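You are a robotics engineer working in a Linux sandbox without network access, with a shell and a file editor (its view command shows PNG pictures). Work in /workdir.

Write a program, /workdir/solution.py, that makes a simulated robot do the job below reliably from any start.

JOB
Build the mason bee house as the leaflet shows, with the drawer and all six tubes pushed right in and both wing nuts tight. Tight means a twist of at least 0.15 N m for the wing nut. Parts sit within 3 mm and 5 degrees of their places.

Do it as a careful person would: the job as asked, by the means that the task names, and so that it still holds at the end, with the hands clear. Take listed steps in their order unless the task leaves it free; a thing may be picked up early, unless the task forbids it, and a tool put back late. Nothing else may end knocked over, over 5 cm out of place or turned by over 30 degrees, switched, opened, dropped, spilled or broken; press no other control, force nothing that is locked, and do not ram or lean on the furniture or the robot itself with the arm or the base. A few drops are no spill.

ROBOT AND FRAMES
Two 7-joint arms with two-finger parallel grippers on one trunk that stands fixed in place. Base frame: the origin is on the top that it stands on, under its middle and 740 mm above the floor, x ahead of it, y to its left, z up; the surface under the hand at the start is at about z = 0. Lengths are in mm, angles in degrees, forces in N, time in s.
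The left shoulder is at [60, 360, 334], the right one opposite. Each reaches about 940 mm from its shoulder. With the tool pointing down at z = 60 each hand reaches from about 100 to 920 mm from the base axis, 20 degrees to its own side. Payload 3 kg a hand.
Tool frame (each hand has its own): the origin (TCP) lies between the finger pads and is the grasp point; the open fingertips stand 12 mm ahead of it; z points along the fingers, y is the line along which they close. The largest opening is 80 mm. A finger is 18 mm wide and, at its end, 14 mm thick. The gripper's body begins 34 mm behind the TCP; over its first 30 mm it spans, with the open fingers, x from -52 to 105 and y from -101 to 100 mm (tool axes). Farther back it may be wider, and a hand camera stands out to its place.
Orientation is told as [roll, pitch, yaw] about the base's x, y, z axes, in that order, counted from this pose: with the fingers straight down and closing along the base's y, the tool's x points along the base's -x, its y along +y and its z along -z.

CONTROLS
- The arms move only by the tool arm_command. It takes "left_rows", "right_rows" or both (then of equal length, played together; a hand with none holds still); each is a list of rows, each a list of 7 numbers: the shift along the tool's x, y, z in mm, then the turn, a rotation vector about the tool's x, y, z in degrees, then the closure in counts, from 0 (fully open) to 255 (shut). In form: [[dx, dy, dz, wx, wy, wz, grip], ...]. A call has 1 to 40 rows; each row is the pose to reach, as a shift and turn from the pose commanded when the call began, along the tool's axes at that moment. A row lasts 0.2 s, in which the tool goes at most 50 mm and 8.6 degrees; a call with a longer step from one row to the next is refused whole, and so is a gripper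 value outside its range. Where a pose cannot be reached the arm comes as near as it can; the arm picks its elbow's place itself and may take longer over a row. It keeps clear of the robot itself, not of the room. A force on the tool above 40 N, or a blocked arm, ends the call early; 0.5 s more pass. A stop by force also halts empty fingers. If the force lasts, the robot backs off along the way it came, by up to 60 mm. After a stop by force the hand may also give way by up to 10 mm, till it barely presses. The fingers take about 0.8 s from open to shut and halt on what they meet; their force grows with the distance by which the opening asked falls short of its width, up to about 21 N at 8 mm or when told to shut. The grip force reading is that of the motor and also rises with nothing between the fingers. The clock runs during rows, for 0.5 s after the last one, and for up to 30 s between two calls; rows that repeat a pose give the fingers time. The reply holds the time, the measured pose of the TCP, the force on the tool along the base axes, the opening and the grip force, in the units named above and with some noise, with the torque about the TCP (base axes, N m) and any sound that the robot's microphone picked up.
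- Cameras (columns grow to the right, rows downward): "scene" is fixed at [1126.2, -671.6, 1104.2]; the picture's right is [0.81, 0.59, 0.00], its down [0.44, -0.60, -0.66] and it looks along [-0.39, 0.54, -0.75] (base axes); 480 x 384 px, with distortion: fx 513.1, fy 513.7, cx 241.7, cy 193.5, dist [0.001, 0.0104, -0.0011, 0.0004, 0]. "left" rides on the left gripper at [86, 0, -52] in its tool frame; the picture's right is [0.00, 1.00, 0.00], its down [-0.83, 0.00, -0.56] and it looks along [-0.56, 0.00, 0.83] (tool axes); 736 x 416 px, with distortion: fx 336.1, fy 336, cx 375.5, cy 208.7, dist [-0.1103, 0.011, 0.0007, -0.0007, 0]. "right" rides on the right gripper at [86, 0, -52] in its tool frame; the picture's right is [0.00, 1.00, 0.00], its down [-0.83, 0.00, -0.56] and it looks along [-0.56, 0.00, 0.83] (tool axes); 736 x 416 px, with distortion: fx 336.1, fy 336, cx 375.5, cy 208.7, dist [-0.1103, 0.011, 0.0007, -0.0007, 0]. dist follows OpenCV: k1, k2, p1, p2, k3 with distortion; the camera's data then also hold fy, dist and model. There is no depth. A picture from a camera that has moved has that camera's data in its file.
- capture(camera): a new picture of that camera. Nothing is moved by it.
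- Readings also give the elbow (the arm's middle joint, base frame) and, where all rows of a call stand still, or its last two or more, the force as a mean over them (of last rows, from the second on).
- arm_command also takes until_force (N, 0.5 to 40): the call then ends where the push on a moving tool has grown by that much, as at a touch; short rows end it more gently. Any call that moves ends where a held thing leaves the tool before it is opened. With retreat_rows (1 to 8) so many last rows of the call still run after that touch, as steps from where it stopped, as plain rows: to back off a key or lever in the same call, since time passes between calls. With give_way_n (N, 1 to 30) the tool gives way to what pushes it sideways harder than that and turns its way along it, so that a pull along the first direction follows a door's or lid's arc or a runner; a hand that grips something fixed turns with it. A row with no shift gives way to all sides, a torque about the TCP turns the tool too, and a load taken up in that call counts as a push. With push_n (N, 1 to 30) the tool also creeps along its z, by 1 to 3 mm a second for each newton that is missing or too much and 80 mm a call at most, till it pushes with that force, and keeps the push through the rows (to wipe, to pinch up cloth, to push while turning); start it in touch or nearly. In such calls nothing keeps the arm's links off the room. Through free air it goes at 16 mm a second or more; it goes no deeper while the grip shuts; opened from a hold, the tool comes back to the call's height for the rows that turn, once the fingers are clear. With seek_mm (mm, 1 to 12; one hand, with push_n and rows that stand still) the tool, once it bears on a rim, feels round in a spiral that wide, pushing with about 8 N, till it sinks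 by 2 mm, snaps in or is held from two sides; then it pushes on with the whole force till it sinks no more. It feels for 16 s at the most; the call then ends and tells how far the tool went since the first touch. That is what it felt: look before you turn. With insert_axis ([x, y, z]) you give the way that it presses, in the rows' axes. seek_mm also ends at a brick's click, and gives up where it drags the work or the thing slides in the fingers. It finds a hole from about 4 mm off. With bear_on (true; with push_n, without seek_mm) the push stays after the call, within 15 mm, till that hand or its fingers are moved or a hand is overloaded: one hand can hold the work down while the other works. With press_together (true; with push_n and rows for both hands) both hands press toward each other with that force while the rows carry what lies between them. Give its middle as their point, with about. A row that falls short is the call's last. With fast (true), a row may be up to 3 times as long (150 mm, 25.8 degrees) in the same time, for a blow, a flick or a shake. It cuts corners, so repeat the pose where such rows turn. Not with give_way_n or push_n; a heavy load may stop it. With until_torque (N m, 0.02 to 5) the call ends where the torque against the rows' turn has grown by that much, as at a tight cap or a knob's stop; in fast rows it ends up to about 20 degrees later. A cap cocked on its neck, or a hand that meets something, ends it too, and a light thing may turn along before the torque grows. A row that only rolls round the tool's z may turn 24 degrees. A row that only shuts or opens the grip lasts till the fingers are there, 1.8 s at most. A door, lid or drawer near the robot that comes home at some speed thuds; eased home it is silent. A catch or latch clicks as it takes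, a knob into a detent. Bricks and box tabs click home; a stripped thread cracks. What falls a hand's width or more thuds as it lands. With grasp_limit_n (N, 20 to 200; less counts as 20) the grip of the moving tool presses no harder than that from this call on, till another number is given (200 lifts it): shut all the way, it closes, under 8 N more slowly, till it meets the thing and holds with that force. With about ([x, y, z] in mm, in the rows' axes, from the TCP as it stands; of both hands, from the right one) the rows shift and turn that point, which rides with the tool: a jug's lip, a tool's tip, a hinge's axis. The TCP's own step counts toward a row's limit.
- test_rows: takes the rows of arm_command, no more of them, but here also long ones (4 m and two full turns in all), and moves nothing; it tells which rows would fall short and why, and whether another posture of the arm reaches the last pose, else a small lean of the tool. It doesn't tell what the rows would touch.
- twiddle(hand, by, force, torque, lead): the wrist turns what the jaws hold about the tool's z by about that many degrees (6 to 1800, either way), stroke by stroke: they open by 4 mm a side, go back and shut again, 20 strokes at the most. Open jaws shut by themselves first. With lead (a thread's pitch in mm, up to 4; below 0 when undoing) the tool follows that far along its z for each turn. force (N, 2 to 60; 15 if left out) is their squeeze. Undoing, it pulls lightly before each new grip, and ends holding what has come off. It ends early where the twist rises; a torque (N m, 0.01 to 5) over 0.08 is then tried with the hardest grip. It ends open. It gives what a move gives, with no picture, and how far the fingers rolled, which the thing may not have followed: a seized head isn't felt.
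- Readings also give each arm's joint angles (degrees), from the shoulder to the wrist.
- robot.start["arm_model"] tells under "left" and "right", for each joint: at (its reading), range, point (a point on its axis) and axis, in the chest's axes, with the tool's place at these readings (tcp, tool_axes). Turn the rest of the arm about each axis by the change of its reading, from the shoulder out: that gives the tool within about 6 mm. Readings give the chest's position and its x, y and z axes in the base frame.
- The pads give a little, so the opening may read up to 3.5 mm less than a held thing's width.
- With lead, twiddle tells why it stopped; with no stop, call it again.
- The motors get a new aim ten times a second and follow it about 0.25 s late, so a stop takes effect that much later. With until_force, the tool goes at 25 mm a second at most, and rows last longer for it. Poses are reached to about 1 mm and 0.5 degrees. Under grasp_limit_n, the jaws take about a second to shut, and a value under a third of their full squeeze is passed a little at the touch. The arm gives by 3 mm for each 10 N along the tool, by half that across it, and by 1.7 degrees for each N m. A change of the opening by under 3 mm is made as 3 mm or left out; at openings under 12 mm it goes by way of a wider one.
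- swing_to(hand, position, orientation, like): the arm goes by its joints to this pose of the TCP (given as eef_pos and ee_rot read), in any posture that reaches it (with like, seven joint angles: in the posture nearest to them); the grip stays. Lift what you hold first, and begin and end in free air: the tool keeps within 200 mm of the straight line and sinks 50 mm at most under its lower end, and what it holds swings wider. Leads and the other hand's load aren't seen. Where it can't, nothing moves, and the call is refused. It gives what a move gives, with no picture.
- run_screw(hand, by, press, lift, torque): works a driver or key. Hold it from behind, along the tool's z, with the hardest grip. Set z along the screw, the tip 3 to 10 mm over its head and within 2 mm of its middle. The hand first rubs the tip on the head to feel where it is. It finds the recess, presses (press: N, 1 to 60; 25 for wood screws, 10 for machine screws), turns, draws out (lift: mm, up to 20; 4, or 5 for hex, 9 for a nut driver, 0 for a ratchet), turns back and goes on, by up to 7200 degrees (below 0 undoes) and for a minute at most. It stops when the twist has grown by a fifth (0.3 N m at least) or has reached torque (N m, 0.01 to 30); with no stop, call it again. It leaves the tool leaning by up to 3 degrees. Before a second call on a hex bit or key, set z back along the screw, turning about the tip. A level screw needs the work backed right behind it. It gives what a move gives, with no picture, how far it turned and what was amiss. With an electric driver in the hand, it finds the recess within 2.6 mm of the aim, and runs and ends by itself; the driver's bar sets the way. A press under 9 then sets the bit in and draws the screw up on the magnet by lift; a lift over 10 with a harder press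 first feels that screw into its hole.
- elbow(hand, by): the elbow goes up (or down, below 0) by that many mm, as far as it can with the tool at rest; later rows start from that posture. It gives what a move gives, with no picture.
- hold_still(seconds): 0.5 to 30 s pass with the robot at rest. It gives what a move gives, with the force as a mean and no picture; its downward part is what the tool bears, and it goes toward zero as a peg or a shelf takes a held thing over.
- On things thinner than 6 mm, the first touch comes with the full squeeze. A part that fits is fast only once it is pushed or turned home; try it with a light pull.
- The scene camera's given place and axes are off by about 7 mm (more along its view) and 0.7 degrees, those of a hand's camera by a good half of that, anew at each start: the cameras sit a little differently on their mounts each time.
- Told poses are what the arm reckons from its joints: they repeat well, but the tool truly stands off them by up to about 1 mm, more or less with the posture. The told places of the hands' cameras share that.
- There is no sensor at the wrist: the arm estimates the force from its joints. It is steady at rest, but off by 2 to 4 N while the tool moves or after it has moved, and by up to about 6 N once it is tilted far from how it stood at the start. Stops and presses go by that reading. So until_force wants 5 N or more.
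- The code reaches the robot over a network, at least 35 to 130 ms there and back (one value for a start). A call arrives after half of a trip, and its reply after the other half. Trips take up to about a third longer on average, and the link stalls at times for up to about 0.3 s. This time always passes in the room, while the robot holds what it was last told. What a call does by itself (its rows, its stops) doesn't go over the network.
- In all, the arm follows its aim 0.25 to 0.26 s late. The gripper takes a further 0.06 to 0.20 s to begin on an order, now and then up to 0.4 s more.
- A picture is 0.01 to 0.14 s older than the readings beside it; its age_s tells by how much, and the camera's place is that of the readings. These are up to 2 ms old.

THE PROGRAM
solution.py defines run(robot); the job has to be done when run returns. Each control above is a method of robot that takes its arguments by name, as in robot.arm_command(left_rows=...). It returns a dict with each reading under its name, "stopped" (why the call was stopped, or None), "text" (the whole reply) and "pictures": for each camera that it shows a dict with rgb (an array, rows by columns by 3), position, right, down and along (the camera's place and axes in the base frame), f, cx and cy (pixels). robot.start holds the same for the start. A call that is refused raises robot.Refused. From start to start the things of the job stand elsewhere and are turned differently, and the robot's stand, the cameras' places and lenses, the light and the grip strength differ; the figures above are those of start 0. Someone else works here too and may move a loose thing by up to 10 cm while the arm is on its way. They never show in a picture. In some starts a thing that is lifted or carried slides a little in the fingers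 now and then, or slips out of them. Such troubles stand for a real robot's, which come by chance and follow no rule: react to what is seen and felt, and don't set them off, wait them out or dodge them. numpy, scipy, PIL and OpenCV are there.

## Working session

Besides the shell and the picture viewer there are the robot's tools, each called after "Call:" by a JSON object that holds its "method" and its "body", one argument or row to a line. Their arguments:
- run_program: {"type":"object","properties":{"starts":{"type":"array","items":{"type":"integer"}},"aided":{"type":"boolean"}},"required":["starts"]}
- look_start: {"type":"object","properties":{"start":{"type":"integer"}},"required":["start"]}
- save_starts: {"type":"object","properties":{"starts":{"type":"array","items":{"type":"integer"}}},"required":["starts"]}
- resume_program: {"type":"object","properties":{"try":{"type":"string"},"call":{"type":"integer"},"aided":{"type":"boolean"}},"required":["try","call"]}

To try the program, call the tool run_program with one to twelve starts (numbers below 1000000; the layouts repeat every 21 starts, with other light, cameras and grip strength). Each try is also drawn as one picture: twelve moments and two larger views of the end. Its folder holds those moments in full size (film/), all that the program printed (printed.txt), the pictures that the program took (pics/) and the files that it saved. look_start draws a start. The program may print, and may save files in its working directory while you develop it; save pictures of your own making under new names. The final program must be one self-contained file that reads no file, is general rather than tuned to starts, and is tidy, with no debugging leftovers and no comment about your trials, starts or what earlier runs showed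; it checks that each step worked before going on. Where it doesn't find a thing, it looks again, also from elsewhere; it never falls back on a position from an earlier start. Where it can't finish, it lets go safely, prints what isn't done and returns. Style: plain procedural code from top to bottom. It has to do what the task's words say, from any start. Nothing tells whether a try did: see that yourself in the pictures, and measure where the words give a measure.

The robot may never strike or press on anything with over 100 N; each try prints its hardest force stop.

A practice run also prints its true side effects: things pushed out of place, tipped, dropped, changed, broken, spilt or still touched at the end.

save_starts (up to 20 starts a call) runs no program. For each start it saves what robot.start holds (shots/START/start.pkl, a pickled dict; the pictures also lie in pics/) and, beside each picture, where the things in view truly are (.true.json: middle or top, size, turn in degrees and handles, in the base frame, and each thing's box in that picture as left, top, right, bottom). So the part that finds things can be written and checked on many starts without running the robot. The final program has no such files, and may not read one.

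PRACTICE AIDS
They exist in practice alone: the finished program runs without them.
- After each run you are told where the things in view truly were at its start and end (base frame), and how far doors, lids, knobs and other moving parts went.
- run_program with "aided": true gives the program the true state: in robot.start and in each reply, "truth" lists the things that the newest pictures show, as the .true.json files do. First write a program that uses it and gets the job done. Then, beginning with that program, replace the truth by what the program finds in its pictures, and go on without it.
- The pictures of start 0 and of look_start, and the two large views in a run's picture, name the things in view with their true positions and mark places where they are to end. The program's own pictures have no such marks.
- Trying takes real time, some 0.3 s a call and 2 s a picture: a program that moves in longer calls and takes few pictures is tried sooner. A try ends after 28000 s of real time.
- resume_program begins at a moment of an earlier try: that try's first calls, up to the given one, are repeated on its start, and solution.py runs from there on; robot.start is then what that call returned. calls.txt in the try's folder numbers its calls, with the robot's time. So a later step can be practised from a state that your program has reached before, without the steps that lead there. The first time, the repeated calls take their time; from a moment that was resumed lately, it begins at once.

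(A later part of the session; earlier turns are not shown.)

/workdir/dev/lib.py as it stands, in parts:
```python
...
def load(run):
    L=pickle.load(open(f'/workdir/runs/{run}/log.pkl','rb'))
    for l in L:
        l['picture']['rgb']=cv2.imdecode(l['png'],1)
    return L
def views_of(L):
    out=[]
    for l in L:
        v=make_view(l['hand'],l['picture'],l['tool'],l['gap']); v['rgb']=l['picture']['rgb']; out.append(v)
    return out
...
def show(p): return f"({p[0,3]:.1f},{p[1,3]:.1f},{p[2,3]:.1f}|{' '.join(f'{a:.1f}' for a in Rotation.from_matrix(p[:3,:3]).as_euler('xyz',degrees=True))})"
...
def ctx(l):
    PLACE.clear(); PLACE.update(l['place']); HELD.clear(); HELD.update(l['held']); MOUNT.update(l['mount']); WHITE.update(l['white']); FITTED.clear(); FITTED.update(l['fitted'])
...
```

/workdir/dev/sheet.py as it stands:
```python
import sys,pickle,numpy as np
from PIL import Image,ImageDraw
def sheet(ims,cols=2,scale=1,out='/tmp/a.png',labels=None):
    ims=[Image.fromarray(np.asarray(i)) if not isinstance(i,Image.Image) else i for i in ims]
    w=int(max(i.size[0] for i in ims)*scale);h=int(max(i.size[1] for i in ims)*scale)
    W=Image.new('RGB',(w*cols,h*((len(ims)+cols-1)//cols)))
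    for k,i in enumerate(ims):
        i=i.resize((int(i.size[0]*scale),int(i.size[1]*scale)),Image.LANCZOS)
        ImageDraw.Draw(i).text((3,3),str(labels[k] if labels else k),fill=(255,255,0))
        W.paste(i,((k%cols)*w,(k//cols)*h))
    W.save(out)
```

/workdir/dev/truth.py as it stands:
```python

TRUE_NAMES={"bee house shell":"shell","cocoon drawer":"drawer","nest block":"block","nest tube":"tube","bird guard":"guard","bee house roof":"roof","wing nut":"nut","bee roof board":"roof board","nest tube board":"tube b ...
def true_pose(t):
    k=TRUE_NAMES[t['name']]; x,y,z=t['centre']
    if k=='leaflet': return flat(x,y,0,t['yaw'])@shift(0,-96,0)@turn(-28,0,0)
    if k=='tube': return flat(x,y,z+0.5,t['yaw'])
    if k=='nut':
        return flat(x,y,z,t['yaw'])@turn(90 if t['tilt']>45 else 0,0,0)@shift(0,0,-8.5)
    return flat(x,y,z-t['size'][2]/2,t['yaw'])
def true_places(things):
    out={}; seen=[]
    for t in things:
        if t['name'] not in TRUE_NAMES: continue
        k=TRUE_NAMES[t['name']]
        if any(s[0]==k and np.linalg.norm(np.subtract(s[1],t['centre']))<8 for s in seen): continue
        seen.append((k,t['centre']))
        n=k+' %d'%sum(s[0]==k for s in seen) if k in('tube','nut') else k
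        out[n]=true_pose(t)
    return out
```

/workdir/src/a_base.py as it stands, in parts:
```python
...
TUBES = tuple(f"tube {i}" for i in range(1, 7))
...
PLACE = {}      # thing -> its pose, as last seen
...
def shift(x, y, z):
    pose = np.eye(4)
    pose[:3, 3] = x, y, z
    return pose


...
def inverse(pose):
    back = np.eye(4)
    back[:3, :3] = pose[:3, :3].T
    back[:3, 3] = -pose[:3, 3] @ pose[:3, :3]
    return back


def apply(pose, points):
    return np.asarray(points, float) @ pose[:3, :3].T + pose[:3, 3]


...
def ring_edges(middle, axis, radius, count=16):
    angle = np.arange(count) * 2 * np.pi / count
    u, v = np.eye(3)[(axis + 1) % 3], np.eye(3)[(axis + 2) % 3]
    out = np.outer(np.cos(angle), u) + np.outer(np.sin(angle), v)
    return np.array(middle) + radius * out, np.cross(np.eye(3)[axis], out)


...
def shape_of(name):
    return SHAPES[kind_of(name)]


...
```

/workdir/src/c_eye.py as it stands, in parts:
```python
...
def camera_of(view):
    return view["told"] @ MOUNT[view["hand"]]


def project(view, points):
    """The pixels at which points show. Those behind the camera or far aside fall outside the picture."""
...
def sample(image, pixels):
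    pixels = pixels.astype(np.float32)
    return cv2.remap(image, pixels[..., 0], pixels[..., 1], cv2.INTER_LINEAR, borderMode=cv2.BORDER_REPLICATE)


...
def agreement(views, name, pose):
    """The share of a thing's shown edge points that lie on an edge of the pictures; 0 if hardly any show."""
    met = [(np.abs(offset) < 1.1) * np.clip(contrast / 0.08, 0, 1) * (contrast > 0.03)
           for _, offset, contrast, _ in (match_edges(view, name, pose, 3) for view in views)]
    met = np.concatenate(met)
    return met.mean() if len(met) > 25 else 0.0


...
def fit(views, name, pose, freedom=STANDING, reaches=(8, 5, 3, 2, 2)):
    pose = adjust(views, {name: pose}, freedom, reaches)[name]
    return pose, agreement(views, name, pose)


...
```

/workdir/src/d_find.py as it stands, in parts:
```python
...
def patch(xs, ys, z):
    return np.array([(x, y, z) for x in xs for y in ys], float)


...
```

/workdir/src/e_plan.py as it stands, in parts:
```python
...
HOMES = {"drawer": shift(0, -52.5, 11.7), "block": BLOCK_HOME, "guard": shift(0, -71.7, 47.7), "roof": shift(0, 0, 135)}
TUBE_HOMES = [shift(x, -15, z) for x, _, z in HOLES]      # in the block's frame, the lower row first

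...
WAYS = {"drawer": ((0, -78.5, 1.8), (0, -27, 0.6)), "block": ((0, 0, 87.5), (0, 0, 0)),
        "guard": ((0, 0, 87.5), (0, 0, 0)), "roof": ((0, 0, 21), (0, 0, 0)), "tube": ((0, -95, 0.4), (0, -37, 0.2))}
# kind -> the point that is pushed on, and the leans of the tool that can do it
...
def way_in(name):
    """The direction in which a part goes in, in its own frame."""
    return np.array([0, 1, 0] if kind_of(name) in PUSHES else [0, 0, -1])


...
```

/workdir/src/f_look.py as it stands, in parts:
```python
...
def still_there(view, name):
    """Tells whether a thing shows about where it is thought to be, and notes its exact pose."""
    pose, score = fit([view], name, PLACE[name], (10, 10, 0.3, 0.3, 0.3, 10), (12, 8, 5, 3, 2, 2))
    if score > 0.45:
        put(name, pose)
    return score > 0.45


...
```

View /tmp/a.png

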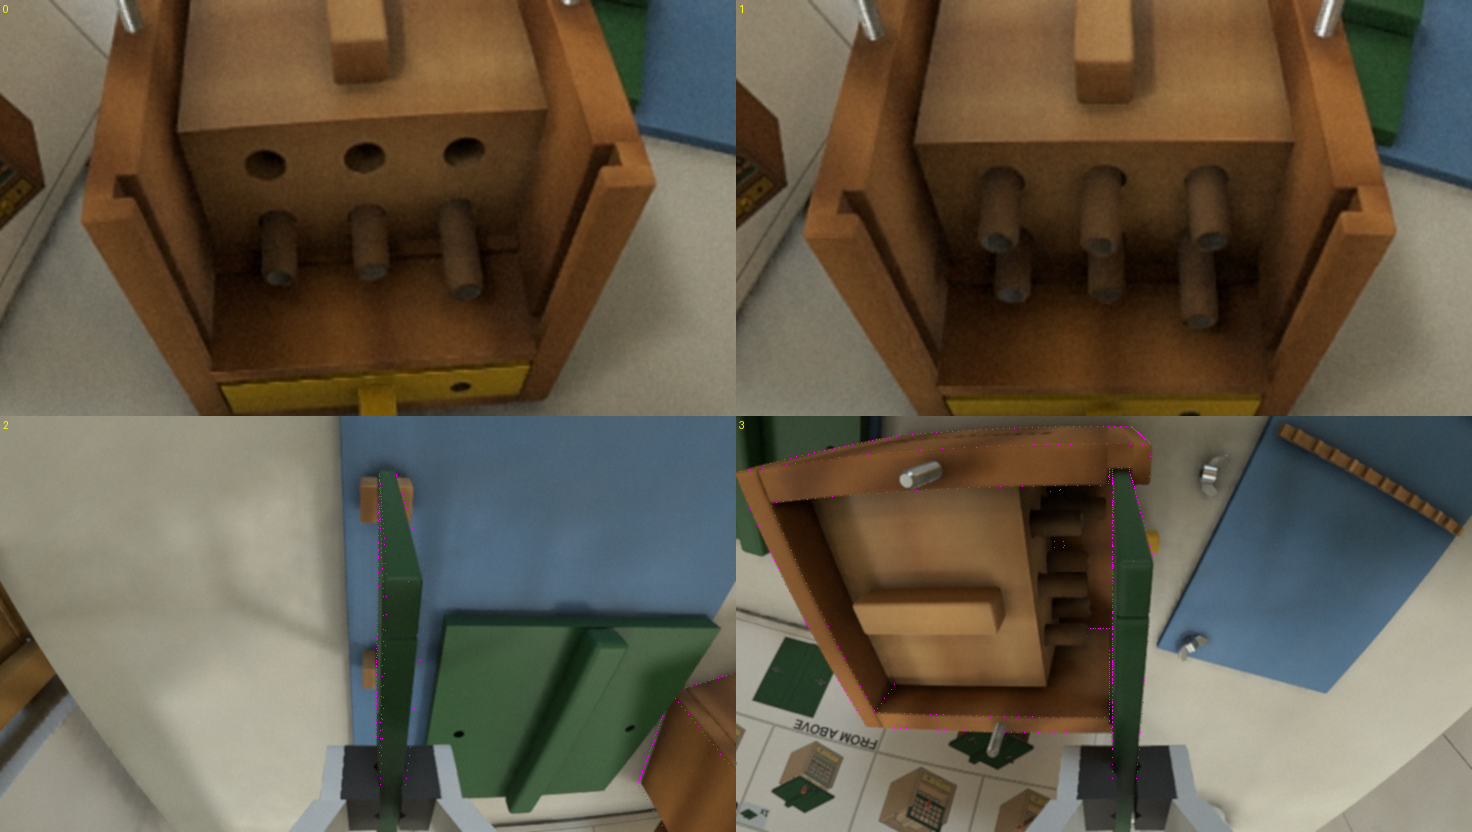

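```bash
cd /workdir; python3 - <<'EOF'
s=open('src/f_look.py').read()
s+='''

def short_of_home(view, name, home):
    """How far a part in the house is from its home along its way in, or None if it doesn't show there."""
    way = way_in(name)
    freedom = (*(0.6 + 2.4 * np.abs(way)), 0.3, 0.3, 0.3) if way[1] else (1.5, 1.5, 3, 2, 2, 1)
    starts = [PLACE["shell"] @ home @ shift(*-out * way) for out in range(0, 46 if way[1] else 23, 3)]
    pose, score = max((fit([view], name, start, freedom, (4, 2, 2)) for start in starts), key=lambda f: f[1])
    if score < 0.5:
        return None
    PLACE[name] = pose
    corners = shape_of(name)["skin"]
    return ((corners - apply(inverse(PLACE["shell"] @ home) @ pose, corners)) @ way).max()
'''
open('src/f_look.py','w').write(s)
s=open('src/e_plan.py').read()
s=s.replace("shift(x, -15, z) for","shift(x, -15, z - 0.7) for").replace('"tube": ((0, -95, 0.4), (0, -37, 0.2))','"tube": ((0, -95, 0.9), (0, -37, 0.7))')
open('src/e_plan.py','w').write(s)
EOF
python3 - <<'EOF'
exec(open('/workdir/dev/lib.py').read())
L=load('013_start10'); V=views_of(L)
for k,i in enumerate((5,11,17,23,29,35)):
    ctx(L[i]); still_there(V[i],'shell'); t=time.time(); B=fit([V[i]],'block',PLACE['block'],(2,2,.3,.3,.3,1),(4,2,2))[0]; B=inverse(PLACE['shell'])@B
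    for j in ([k] if k<5 else range(6)):
        n=TUBES[j]; h=B@TUBE_HOMES[j]; d=short_of_home(V[i],n,h); print(i,n,d,show(inverse(PLACE['shell']@h)@PLACE[n]),round(agreement([V[i]],n,PLACE[n]),2))
    print(show(B),short_of_home(V[i],'drawer',HOMES['drawer']),short_of_home(V[i],'block',HOMES['block']),time.time()-t)
EOF
```

```text
5 tube 1 -1.3366724298930919 (0.2,1.3,-0.0|-0.0 -0.0 0.0) 0.72
(1.1,20.8,47.7|0.3 -0.1 -0.2) 0.610525179815383 0.8723744646380206 0.525836706161499
11 tube 2 2.383627045114949 (0.2,-2.4,0.0|-0.0 0.0 0.0) 0.77
(1.0,21.2,47.8|0.5 -0.0 -0.1) 0.12808991371194622 1.1423067902992616 0.5071671009063721
17 tube 3 4.921291555085439 (-0.4,-4.9,-0.1|0.0 0.0 -0.1) 0.84
(1.0,20.9,47.8|0.3 -0.0 0.0) 1.075310565667202 1.7024901838918551 0.5100765228271484
23 tube 4 25.223888320929618 (-0.1,-25.2,0.1|-0.0 -0.0 0.1) 0.59
(0.8,21.1,47.8|0.4 0.0 0.0) 1.003813504682526 1.103867517495936 0.49894237518310547
29 tube 5 23.13487483278425 (-0.9,-23.1,-0.0|-0.0 -0.0 -0.2) 0.58
(1.0,20.9,47.7|0.3 -0.0 0.2) 1.3891162016256828 0.5693194667513726 0.4873490333557129
35 tube 1 -1.0844300935462385 (0.1,1.1,-0.0|-0.0 -0.0 0.0) 0.72
35 tube 2 1.9246919230548727 (0.1,-1.9,0.0|-0.0 0.0 0.0) 0.71
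35 tube 3 10.618165669461476 (-0.5,-10.6,-0.1|0.0 0.0 -0.1) 0.77
35 tube 4 -1.2973915742106072 (-0.1,1.3,0.1|-0.0 -0.0 -0.0) 0.71
35 tube 5 13.605534557871195 (-0.6,-13.6,0.1|-0.0 0.0 -0.1) 0.65
35 tube 6 8.06306976236285 (0.1,-8.1,-0.0|0.0 0.0 -0.0) 0.61
(1.0,21.0,47.7|0.3 -0.0 0.2) 1.090027439616609 0.7230657822084454 1.167170524597168
```

```bash
cd /workdir; python3 - <<'EOF'
exec(open('/workdir/dev/lib.py').read())
L=load('013_start10'); V=views_of(L)
ims=[]
for i in (17,23,35):
    im=V[i]['rgb'][50:175,280:470].astype(float); ims.append(np.uint8(np.clip((im/im.max())**0.7*300,0,255)))
sheet(ims,3,2.6)
def ring(v,T):
    eye=apply(inverse(T),camera_of(v)[:3,3])
    outs=np.arange(-4,48,0.5); res=[]
    disc=np.vstack([ring_edges((0,-60,0),1,r,12)[0] for r in (1.5,3.5)]); rim=ring_edges((0,-60,0),1,7.5,16)[0]; 
    body=patch((-2.5,0,2.5),(-57,-55,-53),6)
    f=lambda P: np.log(sample(v['light'],project(v,apply(T,P[None]-outs[:,None,None]*[0,1,0])))).mean(1)*2
    d=f(disc); b=f(body); r=f(rim)
    return outs,(b-d),(r-d)
for k,i in enumerate((5,11,17,23,29,35)):
    ctx(L[i]); still_there(V[i],'shell'); B=fit([V[i]],'block',PLACE['block'],(2,2,.3,.3,.3,1),(4,2,2))[0]
    for j in ([k] if k<5 else range(6)):
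        o,a,b=ring(V[i],B@TUBE_HOMES[j]); s=a[:,0]+b[:,0]; m=s.argmax(); s2=s.copy(); s2[max(0,m-10):m+11]=-9
        print(i,j,o[m],np.round(a[m],2),np.round(b[m],2),'second',o[s2.argmax()],round(float(s2.max()/s[m]),2))
EOF
```

```text
5 0 3.5 [0.38 0.42 0.36] [ 0.13  0.08 -0.03] second 39.5 0.28
11 1 0.5 [0.44 0.3  0.16] [ 0.2  -0.03 -0.34] second 6.0 0.34
17 2 12.0 [0.41 0.25 0.1 ] [ 0.14 -0.11 -0.37] second 41.5 0.6
23 3 7.0 [0.67 0.83 0.94] [0.3  0.32 0.31] second 12.5 0.42
29 4 1.5 [0.56 0.39 0.21] [ 0.14 -0.05 -0.27] second 24.0 0.57
35 0 5.5 [0.28 0.52 0.84] [0.13 0.2  0.28] second 39.5 -0.06
35 1 1.0 [0.26 0.15 0.01] [ 0.07 -0.13 -0.42] second 43.5 0.7
35 2 14.0 [0.3  0.26 0.25] [ 0.02 -0.1  -0.22] second 40.5 0.29
35 3 6.5 [0.56 0.7  0.75] [0.19 0.18 0.12] second -0.5 0.61
35 4 1.5 [0.46 0.3  0.14] [-0.01 -0.2  -0.36] second 21.5 0.62
35 5 6.0 [0.58 0.69 0.71] [0.19 0.21 0.23] second -0.5 0.88
```

View /tmp/a.png

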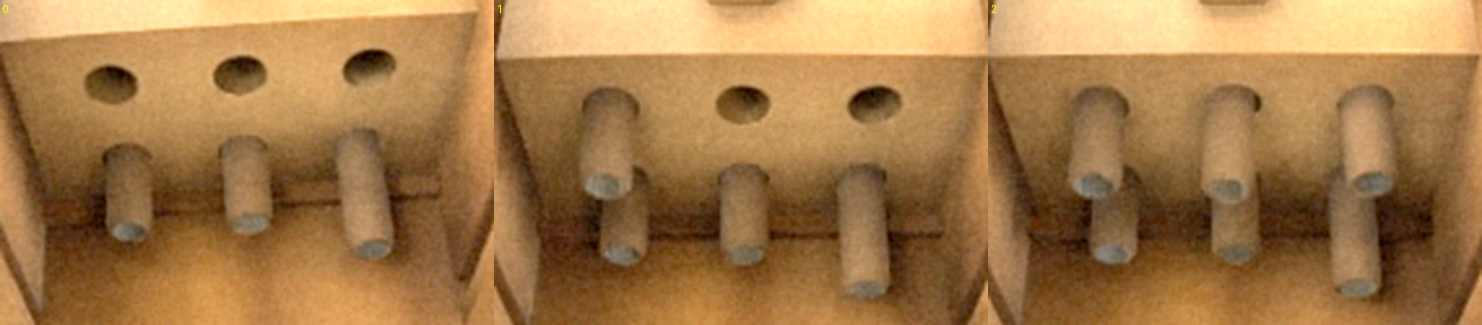

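```bash
cd /workdir; python3 - <<'EOF'
exec(open('/workdir/dev/lib.py').read())
L=load('013_start10'); V=views_of(L)
def ring(v,T):
    outs=np.arange(-4,48,0.25)
    warm=v['tint'][...,0]-v['tint'][...,1]
    f=lambda rs: sample(warm,project(v,apply(T,np.vstack([ring_edges((0,-60,0),1,r,16)[0] for r in rs])[None]-outs[:,None,None]*[0,1,0]))).mean(1)
    return outs,f((7,8.5))-f((1.5,3,4))
for k,i in enumerate((5,11,17,23,29,35)):
    ctx(L[i]); still_there(V[i],'shell'); B=fit([V[i]],'block',PLACE['block'],(2,2,.3,.3,.3,1),(4,2,2))[0]
    o=[]
    for j in range(6):
        u,s=ring(V[i],B@TUBE_HOMES[j]); m=s.argmax(); o.append(f"{u[m]:.1f}/{s[m]:.2f}")
    print(i,o)
EOF
```

```text
5 ['0.5/0.55', '37.8/0.14', '37.5/0.18', '19.0/0.20', '-4.0/0.06', '11.0/0.02']
11 ['0.8/0.56', '0.8/0.51', '37.2/0.16', '19.0/0.16', '20.0/0.49', '38.0/0.02']
17 ['0.5/0.54', '0.5/0.54', '11.8/0.48', '20.8/0.26', '21.5/0.51', '18.8/0.05']
23 ['0.8/0.59', '0.8/0.52', '12.0/0.44', '0.2/0.44', '20.2/0.50', '16.5/0.10']
29 ['0.8/0.50', '0.5/0.51', '11.8/0.51', '0.2/0.37', '20.8/0.49', '17.8/0.09']
35 ['0.5/0.63', '0.2/0.48', '11.8/0.45', '0.5/0.49', '19.8/0.45', '0.0/0.37']
```

```bash
cd /workdir && ls -la . src dev && wc -l src/*.py dev/*.py && cat src/a_base.py src/b_arm.py
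```

```text
.:
total 96
drwxr-xr-x  8 agent agent  4096 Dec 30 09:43 .
drwxr-xr-x 22 root  root   4096 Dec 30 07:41 ..
drwxr-xr-x  2 agent agent  4096 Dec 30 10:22 dev
drwxr-xr-x  2 agent agent  4096 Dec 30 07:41 pics
drwxr-xr-x 17 agent agent  4096 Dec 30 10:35 runs
drwxr-xr-x 28 agent agent  4096 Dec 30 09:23 shots
-rw-r--r--  1 agent agent 62970 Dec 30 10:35 solution.py
drwxr-xr-x  2 agent agent  4096 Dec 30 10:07 src
drwxr-xr-x  3 agent agent  4096 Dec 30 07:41 start0

dev:
total 80
drwxr-xr-x 2 agent agent 4096 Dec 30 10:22 .
drwxr-xr-x 8 agent agent 4096 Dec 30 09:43 ..
-rw-r--r-- 1 agent agent 3780 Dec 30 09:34 base0.py
-rwxr-xr-x 1 agent agent  157 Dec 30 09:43 build.sh
-rw-r--r-- 1 agent agent 2190 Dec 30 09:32 dims.pkl
-rw-r--r-- 1 agent agent 5149 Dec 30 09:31 dims.py
-rw-r--r-- 1 agent agent  494 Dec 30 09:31 dims2.py
-rw-r--r-- 1 agent agent 3317 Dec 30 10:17 hooks.py
-rw-r--r-- 1 agent agent 2467 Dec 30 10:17 lib.py
-rw-r--r-- 1 agent agent 1159 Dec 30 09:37 m3.py
-rw-r--r-- 1 agent agent 1864 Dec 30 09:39 m4.py
-rw-r--r-- 1 agent agent  691 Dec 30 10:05 o_plan.py
-rw-r--r-- 1 agent agent 1263 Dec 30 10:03 o_why.py
-rw-r--r-- 1 agent agent  618 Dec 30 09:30 sheet.py
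-rw-r--r-- 1 agent agent  920 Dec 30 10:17 t1.py
-rw-r--r-- 1 agent agent  775 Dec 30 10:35 t2.py
-rw-r--r-- 1 agent agent  450 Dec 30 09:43 t_survey.py
-rw-r--r-- 1 agent agent 1004 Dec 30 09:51 truth.py
-rw-r--r-- 1 agent agent 3722 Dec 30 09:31 vis0.py

src:
total 80
drwxr-xr-x 2 agent agent  4096 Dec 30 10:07 .
drwxr-xr-x 8 agent agent  4096 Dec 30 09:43 ..
-rw-r--r-- 1 agent agent  8716 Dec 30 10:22 a_base.py
-rw-r--r-- 1 agent agent 11642 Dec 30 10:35 b_arm.py
-rw-r--r-- 1 agent agent  9412 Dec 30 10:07 c_eye.py
-rw-r--r-- 1 agent agent 11370 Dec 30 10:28 d_find.py
-rw-r--r-- 1 agent agent  8111 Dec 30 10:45 e_plan.py
-rw-r--r-- 1 agent agent  5073 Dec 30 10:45 f_look.py
-rw-r--r-- 1 agent agent  5229 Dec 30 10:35 g_hand.py
  215 src/a_base.py
  275 src/b_arm.py
  186 src/c_eye.py
  218 src/d_find.py
  175 src/e_plan.py
  119 src/f_look.py
  135 src/g_hand.py
   77 dev/base0.py
   90 dev/dims.py
   10 dev/dims2.py
   65 dev/hooks.py
   46 dev/lib.py
   24 dev/m3.py
   33 dev/m4.py
   16 dev/o_plan.py
   25 dev/o_why.py
   11 dev/sheet.py
   18 dev/t1.py
   18 dev/t2.py
   11 dev/t_survey.py
   19 dev/truth.py
   66 dev/vis0.py
 1852 total
"""Builds the mason bee house: drawer, nest block, six tubes, bird guard, roof and two wing nuts.

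Things are found in the hand cameras' pictures by fitting edge models of them. Lengths are in mm,
angles in degrees, and poses are 4 x 4 matrices in the base frame unless said otherwise.
"""
import cv2
import numpy as np
from scipy.spatial.transform import Rotation

HANDS = ("left", "right")
TUBES = tuple(f"tube {i}" for i in range(1, 7))
NUTS = ("nut 1", "nut 2")
BOARDS = ("tube board", "roof board")

ROBOT = {}      # the robot, its arm models and its newest readings
GRIP = {}       # hand -> closure last asked for
MOUNT = {}      # hand -> correction of its camera's told pose
WHITE = {}      # hand -> the tint in which its camera shows the table
PLACE = {}      # thing -> its pose, as last seen
HELD = {}       # hand -> (thing, its pose in the tool frame)
FITTED = {}     # part that is built in -> its pose in the shell's frame


# ---------------------------------------------------------------- poses

def shift(x, y, z):
    pose = np.eye(4)
    pose[:3, 3] = x, y, z
    return pose


def turn(x, y, z):
    """The turn by a rotation vector."""
    pose = np.eye(4)
    pose[:3, :3] = cv2.Rodrigues(np.radians(np.array([x, y, z], float)))[0]
    return pose


def flat(x, y, z, yaw):
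    return shift(x, y, z) @ turn(0, 0, yaw)


def inverse(pose):
    back = np.eye(4)
    back[:3, :3] = pose[:3, :3].T
    back[:3, 3] = -pose[:3, 3] @ pose[:3, :3]
    return back


def apply(pose, points):
    return np.asarray(points, float) @ pose[:3, :3].T + pose[:3, 3]


def turn_of(pose):
    return np.degrees(cv2.Rodrigues(np.ascontiguousarray(pose[:3, :3]))[0].ravel())


def yaw_of(pose):
    return np.degrees(np.arctan2(pose[1, 0], pose[0, 0]))


def lean_of(pose):
    return np.degrees(np.arccos(np.clip(pose[2, 2], -1, 1)))


def wrap(angle):
    return (angle + 180) % 360 - 180


def apart(a, b):
    """Distance and angle between two poses."""
    step = inverse(a) @ b
    return np.linalg.norm(step[:3, 3]), np.linalg.norm(turn_of(step))


def between(a, b, share):
    step = inverse(a) @ b
    return a @ shift(*step[:3, 3] * share) @ turn(*turn_of(step) * share)


def raised(pose, by):
    return shift(0, 0, by) @ pose


DOWN = turn(0, 180, 0)


def aimed(heading, lean):
    """The tool's turn with its camera on the heading's side and the fingers leaning that way from straight down."""
    return turn(0, 0, heading + 180) @ turn(0, lean, 0) @ DOWN


# ---------------------------------------------------------------- the things' shapes
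# Each stands on z = 0 with its front toward -y. A box is (x0, x1, y0, y1, z0, z1), a ring is
# (middle, axis, radius), and a rod is (middle, axis, radius, half length).

def mirrored(boxes):
    return boxes + [(-b[1], -b[0], *b[2:]) for b in boxes]


def in_boxes(points, boxes):
    return ((points[:, None] > boxes[:, :, 0]) & (points[:, None] < boxes[:, :, 1])).all(2).any(1)


def box_edges(boxes, step):
    """Points on the edges of a body made of boxes, and the edges' directions."""
    points, ways = [np.zeros((0, 3))], [np.zeros((0, 3))]
    for box in boxes:
        for axis in range(3):
            u, v = (axis + 1) % 3, (axis + 2) % 3
            length = box[axis, 1] - box[axis, 0] - 2
            count = int(length // step)
            for corner in np.ndindex(2, 2):
                edge = np.zeros((count, 3))
                edge[:, axis] = box[axis, 0] + 1 + (np.arange(count) + 0.5) * length / max(count, 1)
                edge[:, u], edge[:, v] = box[u, corner[0]], box[v, corner[1]]
                solid = sum(in_boxes(edge + a * np.eye(3)[u] + b * np.eye(3)[v], boxes).astype(int)
                            for a in (-0.2, 0.2) for b in (-0.2, 0.2))
                points.append(edge[solid % 2 == 1])
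                ways.append(np.tile(np.eye(3)[axis], (len(points[-1]), 1)))
    return np.vstack(points), np.vstack(ways)


def ring_edges(middle, axis, radius, count=16):
    angle = np.arange(count) * 2 * np.pi / count
    u, v = np.eye(3)[(axis + 1) % 3], np.eye(3)[(axis + 2) % 3]
    out = np.outer(np.cos(angle), u) + np.outer(np.sin(angle), v)
    return np.array(middle) + radius * out, np.cross(np.eye(3)[axis], out)


def line_edges(corners, step):
    corners = np.array(corners, float)
    points, ways = [], []
    for a, b in zip(corners, corners[1:]):
        length = np.linalg.norm(b - a)
        count = max(1, int(length // step))
        points.append(a + np.outer((np.arange(count) + 0.5) / count, b - a))
        ways.append(np.tile((b - a) / length, (count, 1)))
    return np.vstack(points), np.vstack(ways)


def skin(boxes, step):
    """Points all over the faces of boxes."""
    points = []
    for box in np.array(boxes, float).reshape(-1, 3, 2):
        grid = np.meshgrid(*[np.linspace(a, b, int(np.ceil((b - a) / step)) + 1) for a, b in box])
        grid = np.stack(grid, -1).reshape(-1, 3)
        points.append(grid[((grid == box[:, 0]) | (grid == box[:, 1])).any(1)])
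    return np.vstack(points)


def shape(boxes=(), rings=(), rods=(), lines=(), bulk=(), step=4):
    """Boxes, rings, rods and lines give a thing's edges; boxes and bulk are what takes up room."""
    boxes = np.array(boxes, float).reshape(-1, 3, 2)
    solid = np.vstack([boxes, np.array(bulk, float).reshape(-1, 3, 2)])
    edges = [box_edges(boxes, step)] + [ring_edges(*r) for r in rings] + [line_edges(c, step) for c in lines]
    low, high = solid[:, :, 0].min(0), solid[:, :, 1].max(0)
    return {"boxes": boxes, "solid": solid, "rods": rods, "low": low, "high": high, "middle": (low + high) / 2,
            "points": np.vstack([e[0] for e in edges]), "ways": np.vstack([e[1] for e in edges]),
            "skin": skin(solid, 15)}


HOLES = [(x, -50, z) for z in (18, 48) for x in (-34, 0, 34)]
WING = [(6.5, 0, 2.4), (12, 0, 3.8), (16, 0, 11), (16.7, 0, 13.4), (15.4, 0, 16), (12.8, 0, 17), (10.3, 0, 15.6),
        (6.2, 0, 9.5)]
SHAPES = {
    "shell": shape(
        boxes=[(-75, 75, 70.5, 82.5, 0, 135), (-61.2, 61.2, -82.5, 70.5, 0, 11.5), (-61.2, 61.2, -82.5, 70.5, 40, 47.5),
               (-61.2, 61.2, -38, -32.2, 47.5, 52.5)]
        + mirrored([(67.2, 75, -82.5, 70.5, 0, 135), (61.2, 67.2, -82.5, 70.5, 0, 47.5),
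                    (61.2, 67.2, -82.5, -75.5, 47.5, 135), (61.2, 67.2, -68, 70.5, 47.5, 135)]),
        bulk=mirrored([(65, 71, -3, 3, 135, 156)])),
    "drawer": shape(
        boxes=[(-59.7, 59.7, -30, -23, 0, 25.6), (-59.7, 59.7, 43.2, 48.4, 0, 23.8), (-54.6, 54.6, -23, 43.2, 0, 4),
               (-7, 7, -48.5, -30, 6.5, 19.5)] + mirrored([(54.6, 59.7, -23, 43.2, 0, 23.8)]), step=3),
    "block": shape(boxes=[(-59.8, 59.8, -50, 50, 0, 66), (-8.9, 8.9, -34.3, 34.3, 66, 83.2)],
                   rings=[(hole, 1, 6.85) for hole in HOLES], step=3),
    "tube": shape(rods=[((0, 0, 0), 1, 6.5, 60)], bulk=[(-6.5, 6.5, -60, 60, -6.5, 6.5)]),
    "guard": shape(boxes=[(-66, 66, -3, 3, 0, 9), (-66, 66, -3, 3, 78, 87)] + mirrored([(57, 66, -3, 3, 9, 78)]), step=3),
    "roof": shape(boxes=[(-90, 90, -95, 95, 0, 10), (-10, 10, -95, 95, 10, 25.5)],
                  rings=[((x, 0, 10), 2, 3.7) for x in (-68, 68)]),
    "nut": shape(rods=[((0, 0, 4.6), 2, 6.5, 4.6)], lines=[WING, [(-x, y, z) for x, y, z in WING]],
                 bulk=[(-6.5, 6.5, -6.5, 6.5, 0, 9.2), (-16.7, 16.7, -2, 2, 3, 17)], step=1.2),
    "rack": shape(bulk=[(-96, 96, y - 4, y + 4, 8, 22) for y in (-128, -48)]),
    "tube board": shape(boxes=[(-105, 105, -155, 155, 0, 7.5)], step=6),
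    "roof board": shape(boxes=[(-120, 120, -160, 160, 0, 7.5)], step=6),
    "leaflet": shape(lines=[[(-200, 0, z), (200, 0, z)] for z in (0, 99, 190)]
                     + [[(68, 0, 14), (132, 0, 14), (132, 0, 85), (68, 0, 85), (68, 0, 14)]],
                     bulk=[(-212, 212, 0, 60, 0, 302)], step=6),
}


def kind_of(name):
    return name.rstrip("0123456789 ")


def shape_of(name):
    return SHAPES[kind_of(name)]


def middle_of(name):
    return apply(PLACE[name], shape_of(name)["middle"])


def finger_boxes(gap):
    """The two fingers in the tool frame, as steps from the tips to the gripper's body."""
    steps = [(9, 0, 13.5, -6, 12), (10, 0, 19, -13, -6), (10, 5, 24, -20, -13), (11, 6, 28, -34, -20)]
    boxes = [(-w, w, gap / 2 + a, gap / 2 + b, z0, z1) for w, a, b, z0, z1 in steps]
    return np.array(boxes + [(b[0], b[1], -b[3], -b[2], b[4], b[5]) for b in boxes], float).reshape(-1, 3, 2)


HAND_SKIN = np.vstack([
    skin([(-19, 19, -102, 102, -108, -34), (-55, -19, -18, 18, -84, -44), (-25, 25, -98, 98, -152, -112)], 11),
    apply(shift(92, 0, -65) @ turn(0, -34, 0), skin([(-14, 14, -15, 15, -13, 13)], 10)),
    line_edges([(25, 0, -88), (80, 0, -68)], 8)[0]])


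# ---------------------------------------------------------------- reach and clearance

def tool_of(hand):
    now = ROBOT["now"]
    pose = shift(*now[hand + "_eef_pos"])
    pose[:3, :3] = Rotation.from_euler("xyz", now[hand + "_ee_rot"], degrees=True).as_matrix()
    return pose @ DOWN


def joints_of(hand):
    return np.array(ROBOT["now"][hand + "_joint angles"])


def gap_of(hand):
    return ROBOT["now"][hand + "_finger_gap"]


def read_arm(start, hand):
    model = start["arm_model"][hand]
    chest = shift(*start["chest position"])
    chest[:3, :3] = np.array(start["chest axes"]).T
    tool = shift(*model["tcp"])
    tool[:3, :3] = Rotation.from_matrix(np.array(model["tool_axes"]).T).as_matrix()
    axes = np.array(model["axis"]) @ chest[:3, :3].T
    return {"at": np.array(model["at"]), "range": np.array(model["range"]), "tool": chest @ tool,
            "points": apply(chest, model["point"]), "axes": axes / np.linalg.norm(axes, axis=1)[:, None]}


def forward(hand, joints):
    """The tool's pose, and a point and the axis of each joint."""
    arm = ROBOT[hand]
    spin, move = np.eye(3), np.zeros(3)
    points, axes = np.zeros((7, 3)), np.zeros((7, 3))
    for i, angle in enumerate(np.radians(joints - arm["at"])):
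        points[i], axes[i] = spin @ arm["points"][i] + move, spin @ arm["axes"][i]
        spin = spin @ cv2.Rodrigues(arm["axes"][i] * angle)[0]
        move = points[i] - spin @ arm["points"][i]
    pose = shift(*move)
    pose[:3, :3] = spin
    return pose @ arm["tool"], points, axes


def first_guess(hand, pose):
    """The start's posture, with the shoulder and the last joint turned toward the pose."""
    arm = ROBOT[hand]
    joints = arm["at"].copy()
    have, want = arm["tool"][:3, 3] - arm["points"][0], apply(pose, (0, 0, -200)) - arm["points"][0]
    joints[0] += arm["axes"][0][2] * wrap(np.degrees(np.arctan2(want[1], want[0]) - np.arctan2(have[1], have[0])))
    tool, _, axes = forward(hand, joints)
    step = inverse(tool) @ pose
    twist = np.degrees(np.arctan2(step[1, 0] - step[0, 1], step[0, 0] + step[1, 1]))
    joints[6] += twist * np.sign(axes[6] @ tool[:3, 2])
    return joints


def solve(hand, pose, seed=None, spare=5):
    """Joint angles that reach the pose and keep off their limits, or None. With a seed, those next to it."""
    limits = ROBOT[hand]["range"] + [spare, -spare]
    limits[3] = 30 + 2 * spare, limits[3, 1] + 0.7 * spare
    joints = first_guess(hand, pose) if seed is None else seed.copy()
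    for round_ in range(40):
        if seed is None:
            joints[6] = limits[6].mean() + wrap(joints[6] - limits[6].mean())
        tool, points, axes = forward(hand, joints)
        error = np.r_[(pose[:3, 3] - tool[:3, 3]) / 300, np.radians(turn_of(pose @ inverse(tool)))]
        size = np.linalg.norm(error)
        if size < 0.001 and (seed is not None or round_ > 5):
            return joints if ((joints >= limits[:, 0]) & (joints <= limits[:, 1])).all() else None
        if round_ > 16 and size > 0.04:
            break
        slope = np.vstack([np.cross(axes, tool[:3, 3] - points).T / 300, axes.T])
        undo = slope.T @ np.linalg.inv(slope @ slope.T + 0.001 * np.eye(6))
        step = undo @ error * min(1, 0.5 / max(size, 1e-9))
        if seed is None and round_ < 8:
            wish = np.radians(np.clip(joints, limits[:, 0] + 20, limits[:, 1] - 20) - joints)
            wish[2] -= np.radians(joints[2])
            step += 0.7 * (wish - undo @ (slope @ wish))
        joints = joints + np.degrees(step) * min(1, 0.6 / max(np.abs(step).max(), 1e-9))
    return None


def arm_balls(hand, joints):
    """Balls that cover the wrist and the forearm, and their radii."""
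    tool, points, _ = forward(hand, joints)
    head = apply(tool, [(0, 0, -140), (0, 0, -190), (0, 0, -235)])
    link = [(head[2] + points[4]) / 2] + [points[4] + (points[3] - points[4]) * s for s in np.linspace(0, 1, 7)]
    return np.vstack([head, link]), np.array([50, 52, 55, 62] + [78] * 7, float)


def body_balls(hand, joints):
    """Balls that cover a whole arm with its hand, and their radii."""
    tool, points, _ = forward(hand, joints)
    balls, radii = arm_balls(hand, joints)
    palm = apply(tool, [(0, -70, -70), (0, 0, -70), (0, 70, -70), (90, 0, -65), (0, 0, -10)])
    upper = [points[0] + (points[2] - points[0]) * s for s in (0, 0.5, 1)]
    post = [points[0] - (0, 0, down) for down in (100, 200, 300)]
    return np.vstack([balls, palm, upper, post]), np.r_[radii, 55, 58, 55, 28, 45, 105, 85, 85, 80, 75, 85]


def distances(points, skip=()):
    """How far each point is from the nearest thing that stands about, up to 120 mm."""
    nearest = np.full(len(points), 120.0)
    for name, pose in PLACE.items():
        if name in skip:
            continue
        model = shape_of(name)
        local = apply(inverse(pose), points)
        close = (np.maximum(model["low"] - local, local - model["high"]).max(1) < nearest).nonzero()[0]
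        if len(close):
            out = np.maximum(model["solid"][:, :, 0] - local[close, None], local[close, None] - model["solid"][:, :, 1])
            nearest[close] = np.minimum(nearest[close], np.linalg.norm(np.maximum(out, 0), axis=2).min(1))
    return nearest


def hand_room(pose, gap, touch=()):
    """The room round the gripper. The fingers may come near the table and the things named in touch."""
    body, fingers = apply(pose, HAND_SKIN), apply(pose, skin(finger_boxes(gap), 10))
    return min(distances(body).min(), body[:, 2].min(), 3 * distances(fingers, (*touch, *BOARDS)).min(),
               fingers[:, 2].min() + 10)


def arm_room(hand, joints, other_joints):
    """The room between this arm and the things, the table and the other arm."""
    balls, radii = arm_balls(hand, joints)
    mine, my_radii = body_balls(hand, joints)
    others, their_radii = body_balls(other(hand), other_joints)
    spans = np.linalg.norm(mine[:, None] - others, axis=2) - my_radii[:, None] - their_radii
    return min((np.minimum(distances(balls), balls[:, 2]) - radii).min(), spans.min())


def load_room(name, pose, touch=()):
    return distances(apply(pose, shape_of(name)["skin"]), (name, *touch)).min()


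def other(hand):
    return HANDS[1 - HANDS.index(hand)]


def busy(hand):
    return hand in HELD


def passable(hand, poses, gap, touch=(), spare=5, room=3):
    """Whether the arm can pass through some poses, with so many degrees to spare in its joints."""
    joints, waiting = None, joints_of(other(hand)) if busy(other(hand)) else ROBOT[other(hand)]["parked"]
    for pose in poses:
        joints = solve(hand, pose, joints, spare)
        if joints is None or arm_room(hand, joints, waiting) < spare:
            return False
    return all(hand_room(pose, gap, touch) >= room for pose in poses)


# ---------------------------------------------------------------- moving

def order(control, **arguments):
    """Calls a control, keeps its readings, and tells whether it ran to its end."""
    ROBOT["now"] = getattr(ROBOT["robot"], control)(**arguments)
    return not ROBOT["now"]["stopped"]


def play(hand, poses, **options):
    base = tool_of(hand)
    count = 40 if max(apart(base, pose)[1] for pose in poses) < 150 else 18
    for first in range(0, len(poses), count):
        steps = [inverse(base) @ pose for pose in poses[first:first + count]]
        rows = [[*map(float, np.r_[step[:3, 3], turn_of(step)]), GRIP[hand]] for step in steps]
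        if not order("arm_command", **{hand + "_rows": rows}, **options):
            return False
        base = base @ steps[-1]
    return True


def eased(count):
    """Shares of a way that begin and end at half speed."""
    steps = np.minimum(np.minimum(np.arange(count) + 1, count - np.arange(count)), 2)
    return np.cumsum(steps) / steps.sum()


def glide(hand, goal, step=30, **options):
    """Goes straight to a pose, by so many mm a row at most."""
    start = tool_of(hand)
    length, angle = apart(start, goal)
    rows = max(length / step, angle / 7)
    return play(hand, [between(start, goal, s) for s in eased(int(np.ceil(rows)) + (rows > 0.5))], **options)


def settle(hand, goal, step=10):
    """Goes to a pose in free air and takes out what is left of the arm's lag."""
    for _ in range(3):
        length, angle = apart(tool_of(hand), goal)
        if length < 0.2 and angle < 0.15:
            break
        if not glide(hand, goal, step):
            return False
        order("hold_still", seconds=0.5)
    return True


def open_to(hand, gap):
    GRIP[hand] = int(round(255 * (1 - gap / 80)))
    order("arm_command", **{hand + "_rows": [[0, 0, 0, 0, 0, 0, GRIP[hand]]]})


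def way_room(hand, stops):
    """The least room along a way given by its joint angles, for the hand, the arm and what is carried."""
    room = 120.0
    for joints in stops:
        tool = forward(hand, joints)[0]
        room = min(room, hand_room(tool, gap_of(hand)), arm_room(hand, joints, joints_of(other(hand))) + 15)
        if hand in HELD:
            name, grasp = HELD[hand]
            points = apply(tool @ grasp, shape_of(name)["skin"])
            room = min(room, distances(points).min(), points[:, 2].min())
    return room


def follow(hand, start, goal, joints):
    """The joint angles along a straight way, or None if the arm can't follow it."""
    length, angle = apart(start, goal)
    stops = []
    for share in np.linspace(0, 1, int(max(length / 25, angle / 10)) + 2):
        joints = solve(hand, between(start, goal, share), joints, spare=1)
        if joints is None:
            return None
        stops.append(joints)
    return stops


def swing(hand, pose, joints):
    angles = Rotation.from_matrix((pose @ inverse(DOWN))[:3, :3]).as_euler("xyz", degrees=True)
    try:
        return order("swing_to", hand=hand, position=pose[:3, 3].tolist(), orientation=angles.tolist(),
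                     like=joints.tolist())
    except ROBOT["robot"].Refused:
        start = joints_of(hand)
        count = int(np.abs(joints - start).sum() / 6) + 3
        return play(hand, [forward(hand, start + (joints - start) * s)[0] for s in eased(count)]) and glide(hand, pose)


def travel(hand, goal):
    """Takes the hand to a pose by a clear way: straight if it can, else up, across and down."""
    joints = solve(hand, goal, spare=3)
    if joints is None:
        return False
    start, now = tool_of(hand), joints_of(hand)
    need = min(20, way_room(hand, [now]) - 1, way_room(hand, [joints]) - 1)
    stops = follow(hand, start, goal, now)
    if stops and np.abs(stops[-1] - joints).max() < 12 and way_room(hand, stops) >= need:
        return glide(hand, goal)
    for height in (0, 130, 180, 230, 280, 340, 400):
        first, last = raised(start, max(0, height - start[2, 3])), raised(goal, max(0, height - goal[2, 3]))
        up, down = follow(hand, start, first, now), follow(hand, goal, last, joints)
        if not up or not down or way_room(hand, up + down) < need:
            continue
        count = int(np.abs(down[-1] - up[-1]).max() / 5) + 3
        if way_room(hand, np.linspace(up[-1], down[-1], count)) < 25:
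            continue
        return ((first[2, 3] <= start[2, 3] or glide(hand, first)) and swing(hand, last, down[-1])
                and (last[2, 3] <= goal[2, 3] or glide(hand, goal)))
    return False


PARKED = {"left": shift(400, 450, 420) @ DOWN, "right": shift(400, -450, 420) @ DOWN}


def park(hand):
    return apart(tool_of(hand), PARKED[hand])[0] < 10 or travel(hand, PARKED[hand])


def make_way(hand):
    """Parks the other hand, unless it is busy."""
    if not busy(other(hand)):
        park(other(hand))
```

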